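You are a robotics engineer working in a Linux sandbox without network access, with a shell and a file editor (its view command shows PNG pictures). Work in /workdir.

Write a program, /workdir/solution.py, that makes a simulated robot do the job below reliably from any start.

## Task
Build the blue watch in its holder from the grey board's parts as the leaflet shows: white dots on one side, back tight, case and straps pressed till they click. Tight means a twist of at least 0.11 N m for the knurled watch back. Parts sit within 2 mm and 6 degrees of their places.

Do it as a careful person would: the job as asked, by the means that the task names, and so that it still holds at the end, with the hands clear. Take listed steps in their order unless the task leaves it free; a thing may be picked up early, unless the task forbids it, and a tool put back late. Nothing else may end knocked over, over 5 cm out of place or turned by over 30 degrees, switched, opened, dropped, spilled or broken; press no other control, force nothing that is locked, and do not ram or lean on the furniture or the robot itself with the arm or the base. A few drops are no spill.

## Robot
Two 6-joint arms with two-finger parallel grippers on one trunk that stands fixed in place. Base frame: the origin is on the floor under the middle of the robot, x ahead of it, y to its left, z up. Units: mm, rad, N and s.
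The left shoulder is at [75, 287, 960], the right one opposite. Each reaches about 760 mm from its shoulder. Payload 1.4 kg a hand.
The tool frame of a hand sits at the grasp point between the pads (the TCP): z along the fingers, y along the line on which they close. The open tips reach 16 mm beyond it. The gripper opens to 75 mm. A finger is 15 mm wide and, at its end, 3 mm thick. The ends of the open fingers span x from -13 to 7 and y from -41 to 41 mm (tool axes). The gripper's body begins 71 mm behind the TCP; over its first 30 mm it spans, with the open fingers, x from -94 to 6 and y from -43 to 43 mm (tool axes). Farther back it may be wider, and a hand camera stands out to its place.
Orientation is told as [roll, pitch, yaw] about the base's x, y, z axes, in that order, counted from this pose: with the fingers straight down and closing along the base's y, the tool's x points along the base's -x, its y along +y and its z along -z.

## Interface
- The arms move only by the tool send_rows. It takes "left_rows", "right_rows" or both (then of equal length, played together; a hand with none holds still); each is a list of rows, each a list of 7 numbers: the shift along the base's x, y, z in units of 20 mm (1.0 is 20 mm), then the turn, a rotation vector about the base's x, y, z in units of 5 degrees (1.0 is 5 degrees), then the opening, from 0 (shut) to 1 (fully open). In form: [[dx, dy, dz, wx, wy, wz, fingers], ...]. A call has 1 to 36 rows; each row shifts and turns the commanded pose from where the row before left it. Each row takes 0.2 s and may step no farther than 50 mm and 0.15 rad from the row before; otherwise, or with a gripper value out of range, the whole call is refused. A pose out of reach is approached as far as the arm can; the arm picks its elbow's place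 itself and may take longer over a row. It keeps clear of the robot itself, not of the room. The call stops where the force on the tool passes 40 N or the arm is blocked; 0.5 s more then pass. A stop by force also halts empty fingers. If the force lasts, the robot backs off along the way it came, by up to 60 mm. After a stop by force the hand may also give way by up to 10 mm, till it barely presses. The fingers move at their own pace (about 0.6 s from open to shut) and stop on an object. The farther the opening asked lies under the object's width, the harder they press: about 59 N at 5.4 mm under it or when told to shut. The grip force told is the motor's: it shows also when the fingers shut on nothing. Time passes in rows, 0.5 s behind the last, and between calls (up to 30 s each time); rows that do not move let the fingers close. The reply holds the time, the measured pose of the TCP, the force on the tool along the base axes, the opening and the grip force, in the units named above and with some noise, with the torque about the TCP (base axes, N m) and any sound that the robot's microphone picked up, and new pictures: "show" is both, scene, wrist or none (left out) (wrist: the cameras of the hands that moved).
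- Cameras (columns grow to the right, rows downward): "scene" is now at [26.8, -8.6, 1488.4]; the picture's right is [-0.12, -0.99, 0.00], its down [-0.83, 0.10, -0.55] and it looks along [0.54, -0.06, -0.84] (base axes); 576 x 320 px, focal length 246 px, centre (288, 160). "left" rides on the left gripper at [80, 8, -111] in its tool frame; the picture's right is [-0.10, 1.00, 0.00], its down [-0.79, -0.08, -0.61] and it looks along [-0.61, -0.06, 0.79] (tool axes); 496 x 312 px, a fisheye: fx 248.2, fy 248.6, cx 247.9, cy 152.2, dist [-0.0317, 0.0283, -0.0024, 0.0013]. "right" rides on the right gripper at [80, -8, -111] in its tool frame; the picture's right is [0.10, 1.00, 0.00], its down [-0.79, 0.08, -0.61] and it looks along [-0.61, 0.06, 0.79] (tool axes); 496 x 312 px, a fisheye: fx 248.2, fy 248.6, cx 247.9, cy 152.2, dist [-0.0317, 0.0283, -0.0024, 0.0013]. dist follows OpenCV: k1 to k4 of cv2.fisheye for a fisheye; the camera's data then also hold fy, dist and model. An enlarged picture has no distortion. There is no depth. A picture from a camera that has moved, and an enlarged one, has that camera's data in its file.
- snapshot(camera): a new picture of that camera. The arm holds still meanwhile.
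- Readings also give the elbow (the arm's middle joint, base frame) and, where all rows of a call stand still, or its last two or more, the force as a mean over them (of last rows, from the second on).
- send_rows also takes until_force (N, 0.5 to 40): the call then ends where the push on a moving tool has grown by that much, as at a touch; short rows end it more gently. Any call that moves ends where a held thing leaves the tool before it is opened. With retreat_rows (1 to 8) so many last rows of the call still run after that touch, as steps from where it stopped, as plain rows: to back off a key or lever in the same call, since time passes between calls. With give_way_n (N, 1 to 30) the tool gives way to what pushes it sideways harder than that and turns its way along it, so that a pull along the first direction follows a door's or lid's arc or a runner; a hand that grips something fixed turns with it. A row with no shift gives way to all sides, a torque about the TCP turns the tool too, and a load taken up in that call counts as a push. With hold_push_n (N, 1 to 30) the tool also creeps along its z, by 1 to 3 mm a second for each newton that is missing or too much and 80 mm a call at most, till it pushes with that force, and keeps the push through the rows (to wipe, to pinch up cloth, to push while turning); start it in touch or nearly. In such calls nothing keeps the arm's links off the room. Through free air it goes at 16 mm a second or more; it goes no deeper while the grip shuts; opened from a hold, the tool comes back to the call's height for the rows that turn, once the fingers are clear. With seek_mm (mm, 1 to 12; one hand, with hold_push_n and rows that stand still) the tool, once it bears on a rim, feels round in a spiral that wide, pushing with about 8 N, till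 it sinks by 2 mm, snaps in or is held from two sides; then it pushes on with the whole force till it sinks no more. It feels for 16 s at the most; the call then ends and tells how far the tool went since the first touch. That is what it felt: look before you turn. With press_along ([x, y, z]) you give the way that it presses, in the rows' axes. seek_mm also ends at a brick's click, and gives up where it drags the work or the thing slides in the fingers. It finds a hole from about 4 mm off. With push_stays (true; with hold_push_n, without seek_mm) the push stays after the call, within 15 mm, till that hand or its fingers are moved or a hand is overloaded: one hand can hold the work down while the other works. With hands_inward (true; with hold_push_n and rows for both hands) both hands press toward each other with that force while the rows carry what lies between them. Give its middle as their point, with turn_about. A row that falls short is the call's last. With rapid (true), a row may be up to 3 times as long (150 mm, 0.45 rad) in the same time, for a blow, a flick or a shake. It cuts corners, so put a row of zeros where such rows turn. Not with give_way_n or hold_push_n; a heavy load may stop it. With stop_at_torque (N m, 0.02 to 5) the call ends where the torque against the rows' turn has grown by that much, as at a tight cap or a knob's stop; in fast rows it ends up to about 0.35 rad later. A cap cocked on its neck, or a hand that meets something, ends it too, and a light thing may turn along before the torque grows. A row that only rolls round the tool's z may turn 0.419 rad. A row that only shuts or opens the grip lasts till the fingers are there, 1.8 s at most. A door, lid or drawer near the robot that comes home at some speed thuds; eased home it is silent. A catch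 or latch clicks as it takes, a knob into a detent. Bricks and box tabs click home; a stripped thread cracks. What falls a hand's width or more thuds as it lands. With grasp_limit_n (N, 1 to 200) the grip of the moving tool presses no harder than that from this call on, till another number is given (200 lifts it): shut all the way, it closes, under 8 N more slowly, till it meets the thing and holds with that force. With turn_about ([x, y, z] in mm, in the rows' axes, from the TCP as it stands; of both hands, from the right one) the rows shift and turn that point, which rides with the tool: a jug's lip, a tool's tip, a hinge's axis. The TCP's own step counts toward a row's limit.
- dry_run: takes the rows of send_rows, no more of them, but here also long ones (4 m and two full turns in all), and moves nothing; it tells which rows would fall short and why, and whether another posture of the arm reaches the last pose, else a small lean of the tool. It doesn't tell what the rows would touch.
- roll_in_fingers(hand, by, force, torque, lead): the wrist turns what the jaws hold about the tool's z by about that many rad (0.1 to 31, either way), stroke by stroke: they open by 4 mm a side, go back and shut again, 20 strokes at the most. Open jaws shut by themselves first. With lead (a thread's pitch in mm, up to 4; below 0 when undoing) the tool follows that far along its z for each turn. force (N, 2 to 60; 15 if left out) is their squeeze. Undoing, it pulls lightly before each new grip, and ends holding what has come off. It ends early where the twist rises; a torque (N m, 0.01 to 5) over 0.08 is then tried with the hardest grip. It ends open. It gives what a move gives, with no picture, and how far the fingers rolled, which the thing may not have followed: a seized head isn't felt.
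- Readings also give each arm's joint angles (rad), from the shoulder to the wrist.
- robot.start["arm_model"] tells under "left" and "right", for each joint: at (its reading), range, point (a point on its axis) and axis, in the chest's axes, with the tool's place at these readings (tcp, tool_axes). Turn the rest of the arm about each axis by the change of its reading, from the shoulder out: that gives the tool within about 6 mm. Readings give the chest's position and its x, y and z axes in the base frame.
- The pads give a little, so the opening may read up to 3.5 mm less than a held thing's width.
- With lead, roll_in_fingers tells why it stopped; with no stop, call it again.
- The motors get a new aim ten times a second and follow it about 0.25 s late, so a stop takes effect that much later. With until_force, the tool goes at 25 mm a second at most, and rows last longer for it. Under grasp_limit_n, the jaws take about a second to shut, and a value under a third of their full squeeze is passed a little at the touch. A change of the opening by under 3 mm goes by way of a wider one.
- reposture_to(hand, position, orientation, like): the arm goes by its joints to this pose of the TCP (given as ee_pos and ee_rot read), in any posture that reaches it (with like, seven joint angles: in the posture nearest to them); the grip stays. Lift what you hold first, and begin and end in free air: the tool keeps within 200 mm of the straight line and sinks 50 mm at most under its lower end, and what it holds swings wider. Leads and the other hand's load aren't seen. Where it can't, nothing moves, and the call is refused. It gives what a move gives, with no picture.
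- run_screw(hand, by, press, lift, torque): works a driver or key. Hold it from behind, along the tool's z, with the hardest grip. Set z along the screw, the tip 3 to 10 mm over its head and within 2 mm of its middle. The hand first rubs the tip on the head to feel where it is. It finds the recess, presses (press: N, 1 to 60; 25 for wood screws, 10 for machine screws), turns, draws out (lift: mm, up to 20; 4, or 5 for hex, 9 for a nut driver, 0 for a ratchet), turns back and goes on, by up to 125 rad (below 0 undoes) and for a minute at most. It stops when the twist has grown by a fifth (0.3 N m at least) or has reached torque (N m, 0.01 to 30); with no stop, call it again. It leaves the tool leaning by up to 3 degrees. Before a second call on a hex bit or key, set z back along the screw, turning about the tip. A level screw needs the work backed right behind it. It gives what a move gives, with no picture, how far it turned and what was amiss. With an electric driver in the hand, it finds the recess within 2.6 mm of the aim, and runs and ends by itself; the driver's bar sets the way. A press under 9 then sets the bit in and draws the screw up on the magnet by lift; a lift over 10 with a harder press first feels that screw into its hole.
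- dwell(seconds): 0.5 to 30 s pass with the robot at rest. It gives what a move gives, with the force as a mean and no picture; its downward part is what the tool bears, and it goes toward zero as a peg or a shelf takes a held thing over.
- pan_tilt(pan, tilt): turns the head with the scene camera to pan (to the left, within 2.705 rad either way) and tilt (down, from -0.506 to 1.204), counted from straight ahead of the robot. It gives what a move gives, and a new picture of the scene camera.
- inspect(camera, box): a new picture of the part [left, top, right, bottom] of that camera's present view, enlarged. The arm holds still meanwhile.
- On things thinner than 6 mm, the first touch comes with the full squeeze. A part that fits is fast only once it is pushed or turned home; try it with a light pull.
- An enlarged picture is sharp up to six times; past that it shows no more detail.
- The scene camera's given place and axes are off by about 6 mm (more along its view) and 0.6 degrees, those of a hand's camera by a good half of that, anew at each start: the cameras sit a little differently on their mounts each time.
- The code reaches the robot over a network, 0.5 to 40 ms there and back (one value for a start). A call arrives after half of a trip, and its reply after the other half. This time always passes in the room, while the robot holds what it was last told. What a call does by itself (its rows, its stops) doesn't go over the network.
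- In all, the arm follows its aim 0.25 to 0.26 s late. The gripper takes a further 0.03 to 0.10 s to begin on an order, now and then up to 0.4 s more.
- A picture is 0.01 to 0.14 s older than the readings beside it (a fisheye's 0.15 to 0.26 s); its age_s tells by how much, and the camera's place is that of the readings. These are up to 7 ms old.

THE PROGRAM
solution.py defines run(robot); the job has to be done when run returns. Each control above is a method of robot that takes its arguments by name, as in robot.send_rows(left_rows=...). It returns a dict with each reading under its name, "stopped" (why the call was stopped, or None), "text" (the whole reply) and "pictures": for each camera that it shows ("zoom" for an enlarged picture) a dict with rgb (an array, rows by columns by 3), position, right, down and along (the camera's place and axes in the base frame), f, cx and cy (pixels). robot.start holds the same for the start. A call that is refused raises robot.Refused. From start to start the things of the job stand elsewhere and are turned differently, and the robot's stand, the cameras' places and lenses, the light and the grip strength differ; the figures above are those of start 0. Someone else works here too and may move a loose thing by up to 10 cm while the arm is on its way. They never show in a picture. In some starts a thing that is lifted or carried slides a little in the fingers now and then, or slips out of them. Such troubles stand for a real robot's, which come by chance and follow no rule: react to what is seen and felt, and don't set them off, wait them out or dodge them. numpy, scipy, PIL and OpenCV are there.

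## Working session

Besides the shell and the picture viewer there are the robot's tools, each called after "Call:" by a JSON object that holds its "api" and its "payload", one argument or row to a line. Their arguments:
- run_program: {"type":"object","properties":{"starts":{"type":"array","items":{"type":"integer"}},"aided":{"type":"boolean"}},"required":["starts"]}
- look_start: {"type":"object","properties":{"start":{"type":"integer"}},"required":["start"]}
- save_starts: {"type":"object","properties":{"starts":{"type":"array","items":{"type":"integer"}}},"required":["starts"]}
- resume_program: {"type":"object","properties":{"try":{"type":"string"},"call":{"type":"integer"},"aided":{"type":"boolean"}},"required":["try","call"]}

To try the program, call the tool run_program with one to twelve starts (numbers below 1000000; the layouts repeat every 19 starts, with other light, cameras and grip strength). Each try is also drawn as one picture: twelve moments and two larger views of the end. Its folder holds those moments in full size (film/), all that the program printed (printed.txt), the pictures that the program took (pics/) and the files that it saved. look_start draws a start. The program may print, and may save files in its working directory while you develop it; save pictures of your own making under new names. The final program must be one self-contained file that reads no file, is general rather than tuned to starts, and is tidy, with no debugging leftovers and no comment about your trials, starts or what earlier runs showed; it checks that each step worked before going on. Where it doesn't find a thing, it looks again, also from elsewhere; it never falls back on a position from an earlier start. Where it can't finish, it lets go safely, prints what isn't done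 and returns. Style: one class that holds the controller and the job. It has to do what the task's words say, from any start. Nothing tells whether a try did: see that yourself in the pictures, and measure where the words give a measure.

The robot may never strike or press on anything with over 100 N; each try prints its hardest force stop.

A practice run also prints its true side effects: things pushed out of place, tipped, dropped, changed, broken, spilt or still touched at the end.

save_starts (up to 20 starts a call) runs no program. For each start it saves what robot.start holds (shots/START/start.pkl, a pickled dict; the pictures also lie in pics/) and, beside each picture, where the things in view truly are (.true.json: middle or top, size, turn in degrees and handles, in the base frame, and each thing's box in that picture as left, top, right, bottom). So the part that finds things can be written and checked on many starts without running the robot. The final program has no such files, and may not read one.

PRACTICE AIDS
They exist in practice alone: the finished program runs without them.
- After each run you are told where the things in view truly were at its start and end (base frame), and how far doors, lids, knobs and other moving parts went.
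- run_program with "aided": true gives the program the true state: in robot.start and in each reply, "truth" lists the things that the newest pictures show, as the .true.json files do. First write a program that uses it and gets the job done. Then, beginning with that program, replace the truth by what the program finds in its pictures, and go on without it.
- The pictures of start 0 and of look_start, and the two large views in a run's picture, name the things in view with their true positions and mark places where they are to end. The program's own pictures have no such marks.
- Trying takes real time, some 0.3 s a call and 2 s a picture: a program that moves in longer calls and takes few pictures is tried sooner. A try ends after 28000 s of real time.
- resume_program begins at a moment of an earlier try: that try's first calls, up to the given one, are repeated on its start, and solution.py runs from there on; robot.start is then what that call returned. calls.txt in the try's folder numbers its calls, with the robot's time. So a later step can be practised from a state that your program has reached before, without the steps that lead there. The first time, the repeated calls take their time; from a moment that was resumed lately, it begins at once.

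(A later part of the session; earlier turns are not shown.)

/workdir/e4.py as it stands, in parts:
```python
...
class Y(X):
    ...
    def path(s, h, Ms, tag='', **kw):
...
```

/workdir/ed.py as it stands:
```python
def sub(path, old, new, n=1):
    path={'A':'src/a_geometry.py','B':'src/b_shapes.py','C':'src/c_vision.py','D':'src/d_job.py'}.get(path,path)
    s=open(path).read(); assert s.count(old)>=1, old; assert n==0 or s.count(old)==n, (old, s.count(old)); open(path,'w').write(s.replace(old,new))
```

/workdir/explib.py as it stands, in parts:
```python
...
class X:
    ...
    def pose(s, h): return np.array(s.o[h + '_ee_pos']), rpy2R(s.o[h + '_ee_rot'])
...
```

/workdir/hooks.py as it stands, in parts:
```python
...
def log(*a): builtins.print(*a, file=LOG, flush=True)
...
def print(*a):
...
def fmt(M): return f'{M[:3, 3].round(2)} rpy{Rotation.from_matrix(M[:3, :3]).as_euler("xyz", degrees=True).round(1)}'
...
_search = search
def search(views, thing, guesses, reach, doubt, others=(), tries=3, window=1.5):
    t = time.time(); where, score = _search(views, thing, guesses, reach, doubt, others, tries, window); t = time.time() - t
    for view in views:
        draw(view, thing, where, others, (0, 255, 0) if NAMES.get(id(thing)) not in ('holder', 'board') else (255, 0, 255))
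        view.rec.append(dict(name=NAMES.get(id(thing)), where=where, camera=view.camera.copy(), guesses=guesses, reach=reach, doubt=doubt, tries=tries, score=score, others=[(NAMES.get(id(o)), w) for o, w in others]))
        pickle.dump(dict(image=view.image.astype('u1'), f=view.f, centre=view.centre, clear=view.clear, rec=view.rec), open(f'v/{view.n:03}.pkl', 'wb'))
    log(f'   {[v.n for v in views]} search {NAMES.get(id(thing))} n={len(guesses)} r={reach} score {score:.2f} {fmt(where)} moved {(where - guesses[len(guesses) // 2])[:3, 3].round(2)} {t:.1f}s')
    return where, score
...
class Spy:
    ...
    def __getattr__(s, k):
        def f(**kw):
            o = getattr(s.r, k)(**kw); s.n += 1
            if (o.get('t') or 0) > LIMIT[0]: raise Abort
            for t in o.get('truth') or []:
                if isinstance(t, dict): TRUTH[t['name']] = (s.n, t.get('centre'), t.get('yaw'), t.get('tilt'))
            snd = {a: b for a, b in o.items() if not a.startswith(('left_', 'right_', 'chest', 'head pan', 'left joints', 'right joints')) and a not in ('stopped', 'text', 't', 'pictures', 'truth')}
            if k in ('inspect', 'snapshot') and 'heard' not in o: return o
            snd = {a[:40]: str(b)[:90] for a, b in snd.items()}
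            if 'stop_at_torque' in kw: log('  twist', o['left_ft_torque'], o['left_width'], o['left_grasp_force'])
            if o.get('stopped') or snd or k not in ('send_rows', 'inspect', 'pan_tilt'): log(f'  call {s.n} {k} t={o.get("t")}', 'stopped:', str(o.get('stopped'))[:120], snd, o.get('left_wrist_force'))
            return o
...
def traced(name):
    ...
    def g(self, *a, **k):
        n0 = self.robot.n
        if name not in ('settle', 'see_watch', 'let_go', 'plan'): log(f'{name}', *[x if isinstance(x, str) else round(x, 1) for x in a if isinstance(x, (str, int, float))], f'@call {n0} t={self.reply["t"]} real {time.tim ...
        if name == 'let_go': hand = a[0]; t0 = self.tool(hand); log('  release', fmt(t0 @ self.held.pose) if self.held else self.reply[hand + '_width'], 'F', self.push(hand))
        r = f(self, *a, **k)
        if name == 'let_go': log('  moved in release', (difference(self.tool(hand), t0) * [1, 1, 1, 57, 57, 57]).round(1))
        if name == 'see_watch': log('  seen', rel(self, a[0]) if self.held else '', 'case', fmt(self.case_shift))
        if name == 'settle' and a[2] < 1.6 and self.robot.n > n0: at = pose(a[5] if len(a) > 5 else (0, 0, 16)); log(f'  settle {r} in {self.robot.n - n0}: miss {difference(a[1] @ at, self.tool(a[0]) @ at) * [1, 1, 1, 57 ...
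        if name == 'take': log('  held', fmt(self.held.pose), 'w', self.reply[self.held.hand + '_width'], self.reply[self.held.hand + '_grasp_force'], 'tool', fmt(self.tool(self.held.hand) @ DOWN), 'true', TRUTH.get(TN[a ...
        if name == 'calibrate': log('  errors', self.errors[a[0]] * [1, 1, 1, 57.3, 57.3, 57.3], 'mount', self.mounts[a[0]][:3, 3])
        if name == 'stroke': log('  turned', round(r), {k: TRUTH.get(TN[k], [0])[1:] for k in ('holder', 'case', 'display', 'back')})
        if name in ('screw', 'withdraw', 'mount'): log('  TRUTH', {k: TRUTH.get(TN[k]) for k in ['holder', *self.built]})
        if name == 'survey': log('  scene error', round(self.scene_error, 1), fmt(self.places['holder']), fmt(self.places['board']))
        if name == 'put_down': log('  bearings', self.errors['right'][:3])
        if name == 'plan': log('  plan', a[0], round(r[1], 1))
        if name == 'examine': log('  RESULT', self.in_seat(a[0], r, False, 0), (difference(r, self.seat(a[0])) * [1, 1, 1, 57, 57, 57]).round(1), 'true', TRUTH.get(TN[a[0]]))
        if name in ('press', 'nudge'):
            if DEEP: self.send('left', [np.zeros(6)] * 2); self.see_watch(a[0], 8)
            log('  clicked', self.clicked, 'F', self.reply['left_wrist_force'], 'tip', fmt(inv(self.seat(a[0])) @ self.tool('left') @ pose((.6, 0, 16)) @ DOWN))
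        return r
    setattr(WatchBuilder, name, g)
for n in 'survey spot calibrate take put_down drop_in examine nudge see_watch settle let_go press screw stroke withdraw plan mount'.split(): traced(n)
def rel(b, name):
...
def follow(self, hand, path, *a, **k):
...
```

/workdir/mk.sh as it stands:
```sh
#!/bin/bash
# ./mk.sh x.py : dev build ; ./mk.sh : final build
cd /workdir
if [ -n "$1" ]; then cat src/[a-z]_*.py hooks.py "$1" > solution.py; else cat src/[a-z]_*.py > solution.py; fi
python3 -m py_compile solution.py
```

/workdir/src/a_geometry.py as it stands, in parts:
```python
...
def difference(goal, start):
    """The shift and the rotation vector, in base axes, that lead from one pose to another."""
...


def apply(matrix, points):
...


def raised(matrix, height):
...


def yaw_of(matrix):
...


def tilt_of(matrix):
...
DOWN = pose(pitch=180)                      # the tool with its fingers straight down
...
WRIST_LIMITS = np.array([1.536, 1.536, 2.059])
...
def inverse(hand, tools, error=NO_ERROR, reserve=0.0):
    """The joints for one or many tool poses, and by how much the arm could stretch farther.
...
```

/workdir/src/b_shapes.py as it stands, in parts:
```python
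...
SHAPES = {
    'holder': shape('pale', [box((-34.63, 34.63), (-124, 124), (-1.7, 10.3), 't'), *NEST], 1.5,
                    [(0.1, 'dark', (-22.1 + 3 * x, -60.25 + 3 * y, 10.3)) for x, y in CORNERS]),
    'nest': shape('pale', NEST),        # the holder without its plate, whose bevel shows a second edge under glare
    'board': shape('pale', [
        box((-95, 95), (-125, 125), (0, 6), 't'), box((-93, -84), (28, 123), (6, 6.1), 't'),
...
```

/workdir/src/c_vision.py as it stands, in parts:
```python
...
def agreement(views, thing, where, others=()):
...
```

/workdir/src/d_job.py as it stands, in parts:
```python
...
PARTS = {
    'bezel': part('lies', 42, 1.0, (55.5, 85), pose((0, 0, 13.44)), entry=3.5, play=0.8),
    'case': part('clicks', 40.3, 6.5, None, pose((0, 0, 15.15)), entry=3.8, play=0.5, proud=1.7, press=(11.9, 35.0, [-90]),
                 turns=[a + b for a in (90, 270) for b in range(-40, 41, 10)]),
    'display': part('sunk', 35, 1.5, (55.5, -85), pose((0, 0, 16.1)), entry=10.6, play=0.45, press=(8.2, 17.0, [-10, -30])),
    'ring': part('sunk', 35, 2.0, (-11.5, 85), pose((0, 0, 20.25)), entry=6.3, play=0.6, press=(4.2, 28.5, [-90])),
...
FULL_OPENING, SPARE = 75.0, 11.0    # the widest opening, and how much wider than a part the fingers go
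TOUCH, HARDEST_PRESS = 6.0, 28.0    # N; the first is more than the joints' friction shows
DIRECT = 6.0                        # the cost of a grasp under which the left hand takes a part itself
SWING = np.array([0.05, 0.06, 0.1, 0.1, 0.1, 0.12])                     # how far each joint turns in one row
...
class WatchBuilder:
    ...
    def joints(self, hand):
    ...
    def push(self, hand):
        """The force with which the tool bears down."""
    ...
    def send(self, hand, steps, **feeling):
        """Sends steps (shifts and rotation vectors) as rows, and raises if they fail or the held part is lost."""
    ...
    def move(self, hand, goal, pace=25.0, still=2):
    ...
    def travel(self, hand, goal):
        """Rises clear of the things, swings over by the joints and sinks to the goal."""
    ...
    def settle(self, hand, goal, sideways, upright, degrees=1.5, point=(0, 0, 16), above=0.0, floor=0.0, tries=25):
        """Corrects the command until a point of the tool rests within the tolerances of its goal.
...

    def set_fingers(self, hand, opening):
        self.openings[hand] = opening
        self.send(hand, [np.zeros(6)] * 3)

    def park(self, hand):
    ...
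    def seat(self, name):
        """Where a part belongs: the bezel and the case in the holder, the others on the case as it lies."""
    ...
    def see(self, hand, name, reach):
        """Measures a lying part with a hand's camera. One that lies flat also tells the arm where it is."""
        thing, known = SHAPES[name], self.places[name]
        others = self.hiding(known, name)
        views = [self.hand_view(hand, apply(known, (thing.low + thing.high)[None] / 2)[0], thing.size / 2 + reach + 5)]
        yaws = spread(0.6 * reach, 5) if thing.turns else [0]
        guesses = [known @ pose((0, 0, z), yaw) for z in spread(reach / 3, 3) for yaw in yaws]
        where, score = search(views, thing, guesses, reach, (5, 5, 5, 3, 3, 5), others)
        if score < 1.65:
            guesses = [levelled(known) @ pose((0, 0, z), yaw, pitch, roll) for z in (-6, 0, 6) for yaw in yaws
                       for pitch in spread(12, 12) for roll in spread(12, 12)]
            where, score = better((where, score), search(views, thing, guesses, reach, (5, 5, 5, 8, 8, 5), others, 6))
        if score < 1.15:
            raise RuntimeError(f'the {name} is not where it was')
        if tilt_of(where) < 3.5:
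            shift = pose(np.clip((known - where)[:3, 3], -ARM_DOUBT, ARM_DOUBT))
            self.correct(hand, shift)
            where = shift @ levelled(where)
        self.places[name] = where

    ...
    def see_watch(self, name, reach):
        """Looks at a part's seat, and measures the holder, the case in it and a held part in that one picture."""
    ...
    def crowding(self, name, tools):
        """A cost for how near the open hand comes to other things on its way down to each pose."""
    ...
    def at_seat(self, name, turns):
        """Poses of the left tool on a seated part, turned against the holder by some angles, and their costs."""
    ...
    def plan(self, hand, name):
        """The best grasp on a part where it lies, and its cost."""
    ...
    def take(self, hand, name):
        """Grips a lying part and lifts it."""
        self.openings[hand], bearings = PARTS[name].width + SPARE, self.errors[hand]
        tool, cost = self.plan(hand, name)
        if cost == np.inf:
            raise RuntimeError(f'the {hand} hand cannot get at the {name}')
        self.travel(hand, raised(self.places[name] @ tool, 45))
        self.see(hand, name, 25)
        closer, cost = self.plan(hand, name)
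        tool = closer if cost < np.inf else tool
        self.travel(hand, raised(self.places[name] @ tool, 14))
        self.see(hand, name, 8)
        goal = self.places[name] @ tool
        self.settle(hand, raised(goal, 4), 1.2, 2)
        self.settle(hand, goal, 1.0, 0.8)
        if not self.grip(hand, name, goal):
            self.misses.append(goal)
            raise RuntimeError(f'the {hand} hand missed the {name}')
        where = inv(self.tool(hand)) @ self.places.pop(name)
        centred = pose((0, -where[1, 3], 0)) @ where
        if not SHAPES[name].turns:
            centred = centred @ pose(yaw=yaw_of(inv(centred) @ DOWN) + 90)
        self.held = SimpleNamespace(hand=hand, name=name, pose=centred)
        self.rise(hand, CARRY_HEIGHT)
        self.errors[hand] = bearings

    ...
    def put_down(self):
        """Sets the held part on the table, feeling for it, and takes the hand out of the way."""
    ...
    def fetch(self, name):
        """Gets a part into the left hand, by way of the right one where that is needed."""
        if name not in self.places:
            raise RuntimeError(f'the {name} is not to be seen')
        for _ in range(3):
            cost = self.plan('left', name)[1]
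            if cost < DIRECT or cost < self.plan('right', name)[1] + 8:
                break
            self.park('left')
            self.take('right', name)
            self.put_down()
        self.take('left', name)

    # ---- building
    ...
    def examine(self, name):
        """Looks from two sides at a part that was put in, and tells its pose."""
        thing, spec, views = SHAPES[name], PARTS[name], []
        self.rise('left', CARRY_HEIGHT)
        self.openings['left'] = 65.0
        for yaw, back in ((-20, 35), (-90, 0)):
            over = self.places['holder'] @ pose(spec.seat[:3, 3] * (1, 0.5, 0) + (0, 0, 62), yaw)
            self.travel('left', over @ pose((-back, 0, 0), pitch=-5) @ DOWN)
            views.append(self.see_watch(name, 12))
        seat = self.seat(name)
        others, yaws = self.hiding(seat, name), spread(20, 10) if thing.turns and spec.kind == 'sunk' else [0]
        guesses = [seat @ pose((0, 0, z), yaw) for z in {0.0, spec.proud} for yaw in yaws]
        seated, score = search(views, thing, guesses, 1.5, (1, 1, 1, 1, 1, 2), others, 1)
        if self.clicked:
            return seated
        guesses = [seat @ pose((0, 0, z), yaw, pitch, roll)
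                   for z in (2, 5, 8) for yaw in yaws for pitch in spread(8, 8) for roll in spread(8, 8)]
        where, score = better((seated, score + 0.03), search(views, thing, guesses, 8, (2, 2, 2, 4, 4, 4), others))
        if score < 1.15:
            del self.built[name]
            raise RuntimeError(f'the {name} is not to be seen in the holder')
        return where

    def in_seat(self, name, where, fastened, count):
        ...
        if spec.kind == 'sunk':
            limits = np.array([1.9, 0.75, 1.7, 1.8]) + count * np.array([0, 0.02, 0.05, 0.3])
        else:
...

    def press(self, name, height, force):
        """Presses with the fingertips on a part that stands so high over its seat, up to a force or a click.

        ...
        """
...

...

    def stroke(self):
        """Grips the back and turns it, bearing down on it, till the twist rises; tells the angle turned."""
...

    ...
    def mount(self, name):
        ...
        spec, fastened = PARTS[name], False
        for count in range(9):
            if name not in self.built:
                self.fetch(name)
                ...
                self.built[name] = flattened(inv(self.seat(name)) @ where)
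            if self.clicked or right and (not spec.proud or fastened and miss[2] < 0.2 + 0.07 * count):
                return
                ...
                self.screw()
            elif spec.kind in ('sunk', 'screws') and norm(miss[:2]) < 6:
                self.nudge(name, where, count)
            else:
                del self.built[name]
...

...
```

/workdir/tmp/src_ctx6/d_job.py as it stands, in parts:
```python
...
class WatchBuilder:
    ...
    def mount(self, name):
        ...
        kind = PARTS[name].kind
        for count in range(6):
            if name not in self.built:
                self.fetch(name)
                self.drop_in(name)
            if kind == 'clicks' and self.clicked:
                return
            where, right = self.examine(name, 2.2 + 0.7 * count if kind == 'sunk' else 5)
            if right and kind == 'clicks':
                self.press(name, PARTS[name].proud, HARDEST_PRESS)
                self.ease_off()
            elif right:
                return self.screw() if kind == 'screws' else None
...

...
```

```bash
cd /workdir && cp -r src tmp/src_ctx13 && cat > /tmp/edit1.py <<'EOF'
import sys; sys.path.insert(0,'/workdir')
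from ed import sub
sub('C', '''def search(views, thing, guesses''', '''def facing(views, thing, where, others):
    """A thing's pose, turned end for end if its marks clearly show it so."""
    turned = where @ pose(yaw=180)
    return turned if agreement(views, thing, turned, others) > agreement(views, thing, where, others) + 0.12 else where


def search(views, thing, guesses''')
sub('D', '''            raise RuntimeError(f'the {name} is not where it was')
        if tilt_of(where) < 3.5:''', '''            raise RuntimeError(f'the {name} is not where it was')
        where = facing(views, thing, where, others)
        if tilt_of(where) < 3.5:''')
sub('D', '''is not to be seen in the holder')
        return where
''', '''is not to be seen in the holder')
        return facing(views, thing, where, others)
''')
sub('D', '''        """Grips a lying part and lifts it."""
        self.openings[hand], bearings = PARTS[name].width + SPARE, self.errors[hand]
        tool, cost = self.plan(hand, name)
        if cost == np.inf:
            raise RuntimeError(f'the {hand} hand cannot get at the {name}')
        self.travel(hand, raised(self.places[name] @ tool, 45))
        self.see(hand, name, 25)
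        closer, cost = self.plan(hand, name)
        tool = closer if cost < np.inf else tool
        self.travel(hand, raised(self.places[name] @ tool, 14))
        self.see(hand, name, 8)
        goal = self.places[name] @ tool
''', '''        """Grips a lying part and lifts it, unless it turns out to lie the other way round."""
        self.openings[hand] = PARTS[name].width + SPARE
        bearings, supposed, tool = self.errors[hand], self.places[name], None
        for height, reach in ((45, 25), (14, 8)):
            best, cost = self.plan(hand, name)
            tool = best if cost < np.inf else tool
            if tool is None:
                raise RuntimeError(f'the {hand} hand cannot get at the {name}')
            self.travel(hand, raised(self.places[name] @ tool, height))
            self.see(hand, name, reach)
            if supposed[:3, 0] @ self.places[name][:3, 0] < 0:
                self.errors[hand] = bearings
                return
        goal = self.places[name] @ tool
        if self.crowding(name, goal[None])[0] > 5:
            self.set_fingers(hand, PARTS[name].width + 4)
''')
sub('D', '''        for _ in range(3):
            cost = self.plan('left', name)[1]
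            if cost < DIRECT or cost < self.plan('right', name)[1] + 8:
                break
            self.park('left')
            self.take('right', name)
            self.put_down()
        self.take('left', name)
''', '''        for count in range(6):
            cost = self.plan('left', name)[1]
            direct = count > 2 or cost < DIRECT or cost < self.plan('right', name)[1] + 8
            self.park('right' if direct else 'left')
            self.take('left' if direct else 'right', name)
            if self.held and direct:
                return
            if self.held:
                self.put_down()
        raise RuntimeError(f'the {name} does not get into the left hand')
''')
sub('D', '''    def set_fingers(self, hand, opening):
        self.openings[hand] = opening
        self.send(hand, [np.zeros(6)] * 3)
''', '''    def set_fingers(self, hand, opening, rows=3, **feeling):
        self.openings[hand] = opening
        self.send(hand, [np.zeros(6)] * rows, **feeling)
''')
s=open('/workdir/src/d_job.py').read()
a=s.index('    def press(self, name, height, force):'); b=s.index('    def stroke(self):')
s=s[:a]+'''    def bear_down(self, name, tool, force):
        """Lowers the left tool through a pose over a part's seat till it meets a force, or the part clicks.

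        Only the shoulder turns, which leaves the other joints stuck where they were aimed.
        """
        self.travel('left', raised(self.seat(name) @ tool, 9))
        for reach in (12, 5):
            self.see_watch(name, reach)
            self.settle('left', self.seat(name) @ tool, 0.6, 2, above=4)
        for _ in range(28):
            if self.clicked or self.push('left') > force:
                break
            self.follow('left', [self.joints('left') + (0, 0.008, 0, 0, 0, 0)], still=1)

    def press(self, name, height, force):
        """Presses with the fingertips on a part that stands so high over its seat."""
        spec = PARTS[name]
        top, self.openings['left'], turns = spec.press
        tools, cost = self.at_seat(name, turns)
        self.bear_down(name, raised(tools[cost.argmin()], top + height - spec.tips), force)

    def pinch(self, where):
        """Frees a display that is wedged in the case: a light grip on the block on its back sets it level."""
        corner = pose(apply(where, np.array([[0.6, 7.0, 7.6]]))[0], yaw_of(where) - 90, -30)
        tool = inv(self.seat('display')) @ corner @ DOWN @ pose((-6.3, 0, -16))
        self.openings['left'] = 19.5
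        self.bear_down('display', tool, 3.5)
        if self.tool('left')[2, 3] < (self.seat('display') @ tool)[2, 3] - 0.3:
            self.set_fingers('left', 0.0, 7, grasp_limit_n=12)
            self.set_fingers('left', 19.5, grasp_limit_n=200)

    def nudge(self, name, where, force):
        """Presses on a part that lies askew in the case, and rubs it toward its low side or turns it true."""
        miss, downhill = difference(where, self.seat(name)), where[:2, 2]
        self.press(name, miss[2] + 10 * norm(downhill), force)
        start, centre = self.tool('left'), pose(where[:3, 3])
        if tilt_of(where) > LEVEL:
            change = pose((*(5 * downhill / norm(downhill)), 0))
        else:
            change = pose((*-miss[:2], 0), -np.degrees(miss[5]) - np.sign(miss[5]) * SHAPES[name].turns)
        for _ in range(9 if tilt_of(where) > LEVEL else 2):
            self.move('left', centre @ change @ inv(centre) @ start, pace=1.5, still=1)
            if (self.tool('left') @ inv(start) @ centre - centre)[:2, 3] @ change[:2, 3] > 15:
                break

'''+s[b:]
open('/workdir/src/d_job.py','w').write(s)
sub('D', '''            elif spec.kind in ('sunk', 'screws') and norm(miss[:2]) < 6:
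                self.nudge(name, where, count)
''', '''            elif name == 'display' and LEVEL < tilt_of(where) < 9 and norm(miss[:2]) < 2.5 and count % 4 < 3:
                self.pinch(where)
            elif spec.kind in ('sunk', 'screws') and norm(miss[:2]) < 6:
                self.nudge(name, where, 4 + 2 * (count % 3))
''')
sub('D', "        for count in range(9):\n            if name not in self.built:", "        for count in range(13):\n            if name not in self.built:")
sub('D', "miss[2] < 0.2 + 0.07 * count", "miss[2] < 0.2 + 0.05 * count")
sub('D', "np.array([1.9, 0.75, 1.7, 1.8]) + count * np.array([0, 0.02, 0.05, 0.3])", "np.array([1.9, 0.75, LEVEL, 1.7]) + count * np.array([0, 0.015, 0.04, 0.12])")
sub('D', "DIRECT = 6.0 ", "LEVEL = 1.7                         # the tilt up to which a part counts as lying flat in the case\nDIRECT = 6.0 ")
sub('hooks.py', "if name == 'take': log(", "if name == 'take' and not self.held: log('  FLIPPED', a[1])\n        if name == 'take' and self.held: log(")
sub('hooks.py', "examine nudge see_watch", "examine nudge pinch see_watch")
sub('hooks.py', "if name in ('press', 'nudge'):\n", "if name == 'pinch': log('  pinched', self.reply['left_wrist_force'], 'tip', fmt(inv(self.seat('display')) @ self.tool('left') @ pose((6.3, 0, 16)) @ DOWN))\n        if name in ('press', 'nudge'):\n")
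sub('hooks.py', "            if 'stop_at_torque' in kw:", "            if kw.get('grasp_limit_n') == 12: log('  PINCH w', o['left_width'], o['left_grasp_force'], o['left_wrist_force'])\n            if 'stop_at_torque' in kw:")
EOF
python3 /tmp/edit1.py && ./mk.sh && python3 t40.py | tail -20; cat t13.py | head -40
```

```text
unused {'build', '__init__'}
undefined x top
undefined y top
undefined back top
undefined thickness top
undefined z top
undefined a top
undefined b top
from vz import *
exec(open('src/d_job.py').read())
def layout(st):
    T={}
    for f in glob.glob(f'shots/{st}/pics/*.true.json'):
        d=json.load(open(f))
        for t in (d if isinstance(d,list) else d['things']): T[t['name']]=t
    h=[(460,160),(410,160),(410,160),(460,160),(410,210),(460,110),(410,60),(460,110),(460,210),(460,110),(410,110),(460,160),(460,10),(460,160),(410,210),(410,60),None,None,None][st]
    if TN['holder'] not in T: T[TN['holder']]=dict(centre=[*h,793],yaw=-90)
    T.setdefault(TN['leaflet'],dict(centre=np.add(T[TN['holder']]['centre'],(185,110,120)),yaw=-90))
    return T
def builder(st,err=0):
    T=layout(st); b=WatchBuilder.__new__(WatchBuilder); b.errors={h:np.r_[err*np.random.randn(3)*4,err*np.random.randn(3)*.04] for h in HANDS}; b.built={}; b.held=None; b.misses=[]; b.case_shift=np.eye(4)
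    P=lambda n,z: pose((*T[TN[n]]['centre'][:2],z),T[TN[n]]['yaw']+90)
    b.places={'holder':P('holder',781.7),'board':P('board',780),'leaflet':P('leaflet',781)@pose((-92,0,0),0,-55)}
    b.edge=b.places['holder'][0,3]-90
    for n,s in PARTS.items():
        if s.home is not None: b.places[n]=b.places['board']@s.home
    if TN['case'] in T: b.places['case']=P('case',max(T[TN['case']]['centre'][2]-6,780))
    return b
def info(b,hand,tool):
    q,sp=inverse(hand,tool,b.errors[hand]); r=Rotation.from_matrix((tool@DOWN)[:3,:3]).as_euler('xyz',degrees=True)
    return f'{hand[0].upper()}(y{r[2]:.0f} l{r[1]:.0f} s{sp:.0f})'
if __name__=='__main__':
  for st in map(int,sys.argv[1:]):
    b=builder(st); out=[]
    for n in PARTS:
        if n not in b.places: out.append(n+' unseen'); b.built[n]=np.eye(4); continue
        s=n[:4]+':'
        for k in range(3):
            t,c=b.plan('left',n)
            if c<DIRECT: break
            tr,cr=b.plan('right',n)
            if c<cr+8: break
            s+=info(b,'right',b.places[n]@tr)+f'{cr:.0f}'
            if cr==np.inf: break
            hp=inv(tr); b.places.pop(n); spots,cost=b.relays(n); tools=spots@tr
            sp=spots[(cost+b.strain('right',tools)+b.crowding(n,tools)).argmin()]; b.places[n]=sp; s+=f'>{sp[0,3]-b.edge:.0f},{sp[1,3]-b.places["holder"][1,3]:.0f}>'
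        t,c=b.plan('left',n); s+=info(b,'left',b.places[n]@t)+f'{c:.0f}'; out.append(s); b.places.pop(n); b.built[n]=np.eye(4)
    print(st,' '.join(out),flush=True)
```

```bash
cd /workdir && cat > t59.py <<'EOF'
from t13 import *
for h in [(460,160),(410,160),(410,210),(460,110),(410,60),(460,210),(410,110),(460,10),(410,10)]:
    s=''
    for lean in (-30,-20):
      for yaw in (-8,8):
        where=pose((*h,781.7),yaw)@PARTS['display'].seat
        for up in (0,40):
            tool=raised(pose(apply(where, np.array([[0.6, 7.0, 7.6]]))[0], yaw_of(where) - 90, lean)@ DOWN @ pose((-6.3, 0, -16)),up)
            q,sp=inverse('left',tool); s+=f' s{sp:.0f}/r{(WRIST_LIMITS-abs(q[3:])).min():.2f}'
      s+=' |'
    print(h,s)
EOF
python3 t59.py; grep -h "survey\|scene error" runs/043_start4*/dev.txt | grep scene | head -12
```

```text
(460, 160)  s109/r0.57 s97/r0.54 s135/r0.89 s122/r0.76 | s105/r0.64 s93/r0.53 s118/r0.79 s105/r0.66 |
(410, 160)  s157/r0.60 s144/r0.60 s183/r0.93 s169/r0.86 | s152/r0.68 s138/r0.64 s164/r0.91 s150/r0.76 |
(410, 210)  s159/r0.44 s146/r0.44 s185/r0.77 s171/r0.77 | s161/r0.54 s146/r0.54 s174/r0.84 s159/r0.73 |
(460, 110)  s101/r0.70 s89/r0.58 s126/r0.94 s114/r0.80 | s92/r0.66 s80/r0.53 s104/r0.79 s92/r0.66 |
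(410, 60)  s133/r0.88 s121/r0.75 s156/r1.08 s143/r0.94 | s117/r0.78 s104/r0.65 s128/r0.90 s115/r0.76 |
(460, 210)  s111/r0.43 s99/r0.43 s137/r0.75 s125/r0.70 | s113/r0.52 s100/r0.50 s126/r0.77 s113/r0.63 |
(410, 110)  s148/r0.74 s135/r0.71 s173/r1.06 s159/r0.91 | s137/r0.79 s124/r0.66 s149/r0.91 s136/r0.77 |
(460, 10)  s69/r0.73 s58/r0.60 s92/r0.94 s81/r0.81 | s51/r0.59 s40/r0.45 s62/r0.72 s51/r0.58 |
(410, 10)  s112/r0.89 s101/r0.76 s134/r1.08 s122/r0.94 | s92/r0.75 s80/r0.62 s102/r0.86 s90/r0.73 |
  scene error 9.1 [409.44 157.72 781.7 ] rpy[ 0.   0.  -0.1] [ 453.71 -127.78  780.  ] rpy[ 0.   0.  -0.5]
  scene error -5.9 [452.79 159.08 781.7 ] rpy[0.  0.  0.4] [ 497.8  -183.59  780.  ] rpy[ 0.   0.  -4.4]
  scene error -6.2 [414.25 211.46 781.7 ] rpy[0.  0.  0.3] [ 456.87 -134.55  780.  ] rpy[0.  0.  9.6]
  scene error 13.7 [462.32 114.52 781.7 ] rpy[0.  0.  0.1] [ 502.63 -229.08  780.  ] rpy[ 0.   0.  -0.6]
  scene error 13.7 [462.29 114.51 781.7 ] rpy[0.  0.  0.1] [ 502.72 -229.17  780.  ] rpy[ 0.   0.  -0.6]
  scene error 10.9 [415.15  64.33 781.7 ] rpy[ 0.  0. -0.] [ 477.38 -217.86  780.  ] rpy[0.  0.  0.1]
  scene error 11.2 [415.08  64.4  781.7 ] rpy[ 0.   0.  -0.2] [ 477.11 -217.85  780.  ] rpy[0.  0.  0.1]
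  scene error 11.2 [415.12  64.31 781.7 ] rpy[ 0.   0.  -0.2] [ 477.11 -217.76  780.  ] rpy[0.  0.  0.1]
  scene error -7.4 [455.21 124.07 781.7 ] rpy[0.  0.  0.2] [ 494.16 -165.32  780.  ] rpy[ 0.   0.  -1.1]
  scene error -3.6 [448.44 206.77 781.7 ] rpy[0.  0.  0.4] [487.08 -67.31 780.  ] rpy[0.  0.  0.5]
  scene error -5.5 [453.44 101.27 781.7 ] rpy[ 0.   0.  -0.2] [ 510.27 -224.37  780.  ] rpy[0.  0.  4.2]
  scene error 2.7 [413.56 103.48 781.7 ] rpy[0.  0.  0.1] [ 463.87 -241.16  780.  ] rpy[0.  0.  1.2]
```

```bash
cd /workdir
./mk.sh x0.py && df -h /workdir | tail -1 && du -sh runs
```

```text
/dev/vda        252G  9.9G   72G  13% /
8.4G	runs
```

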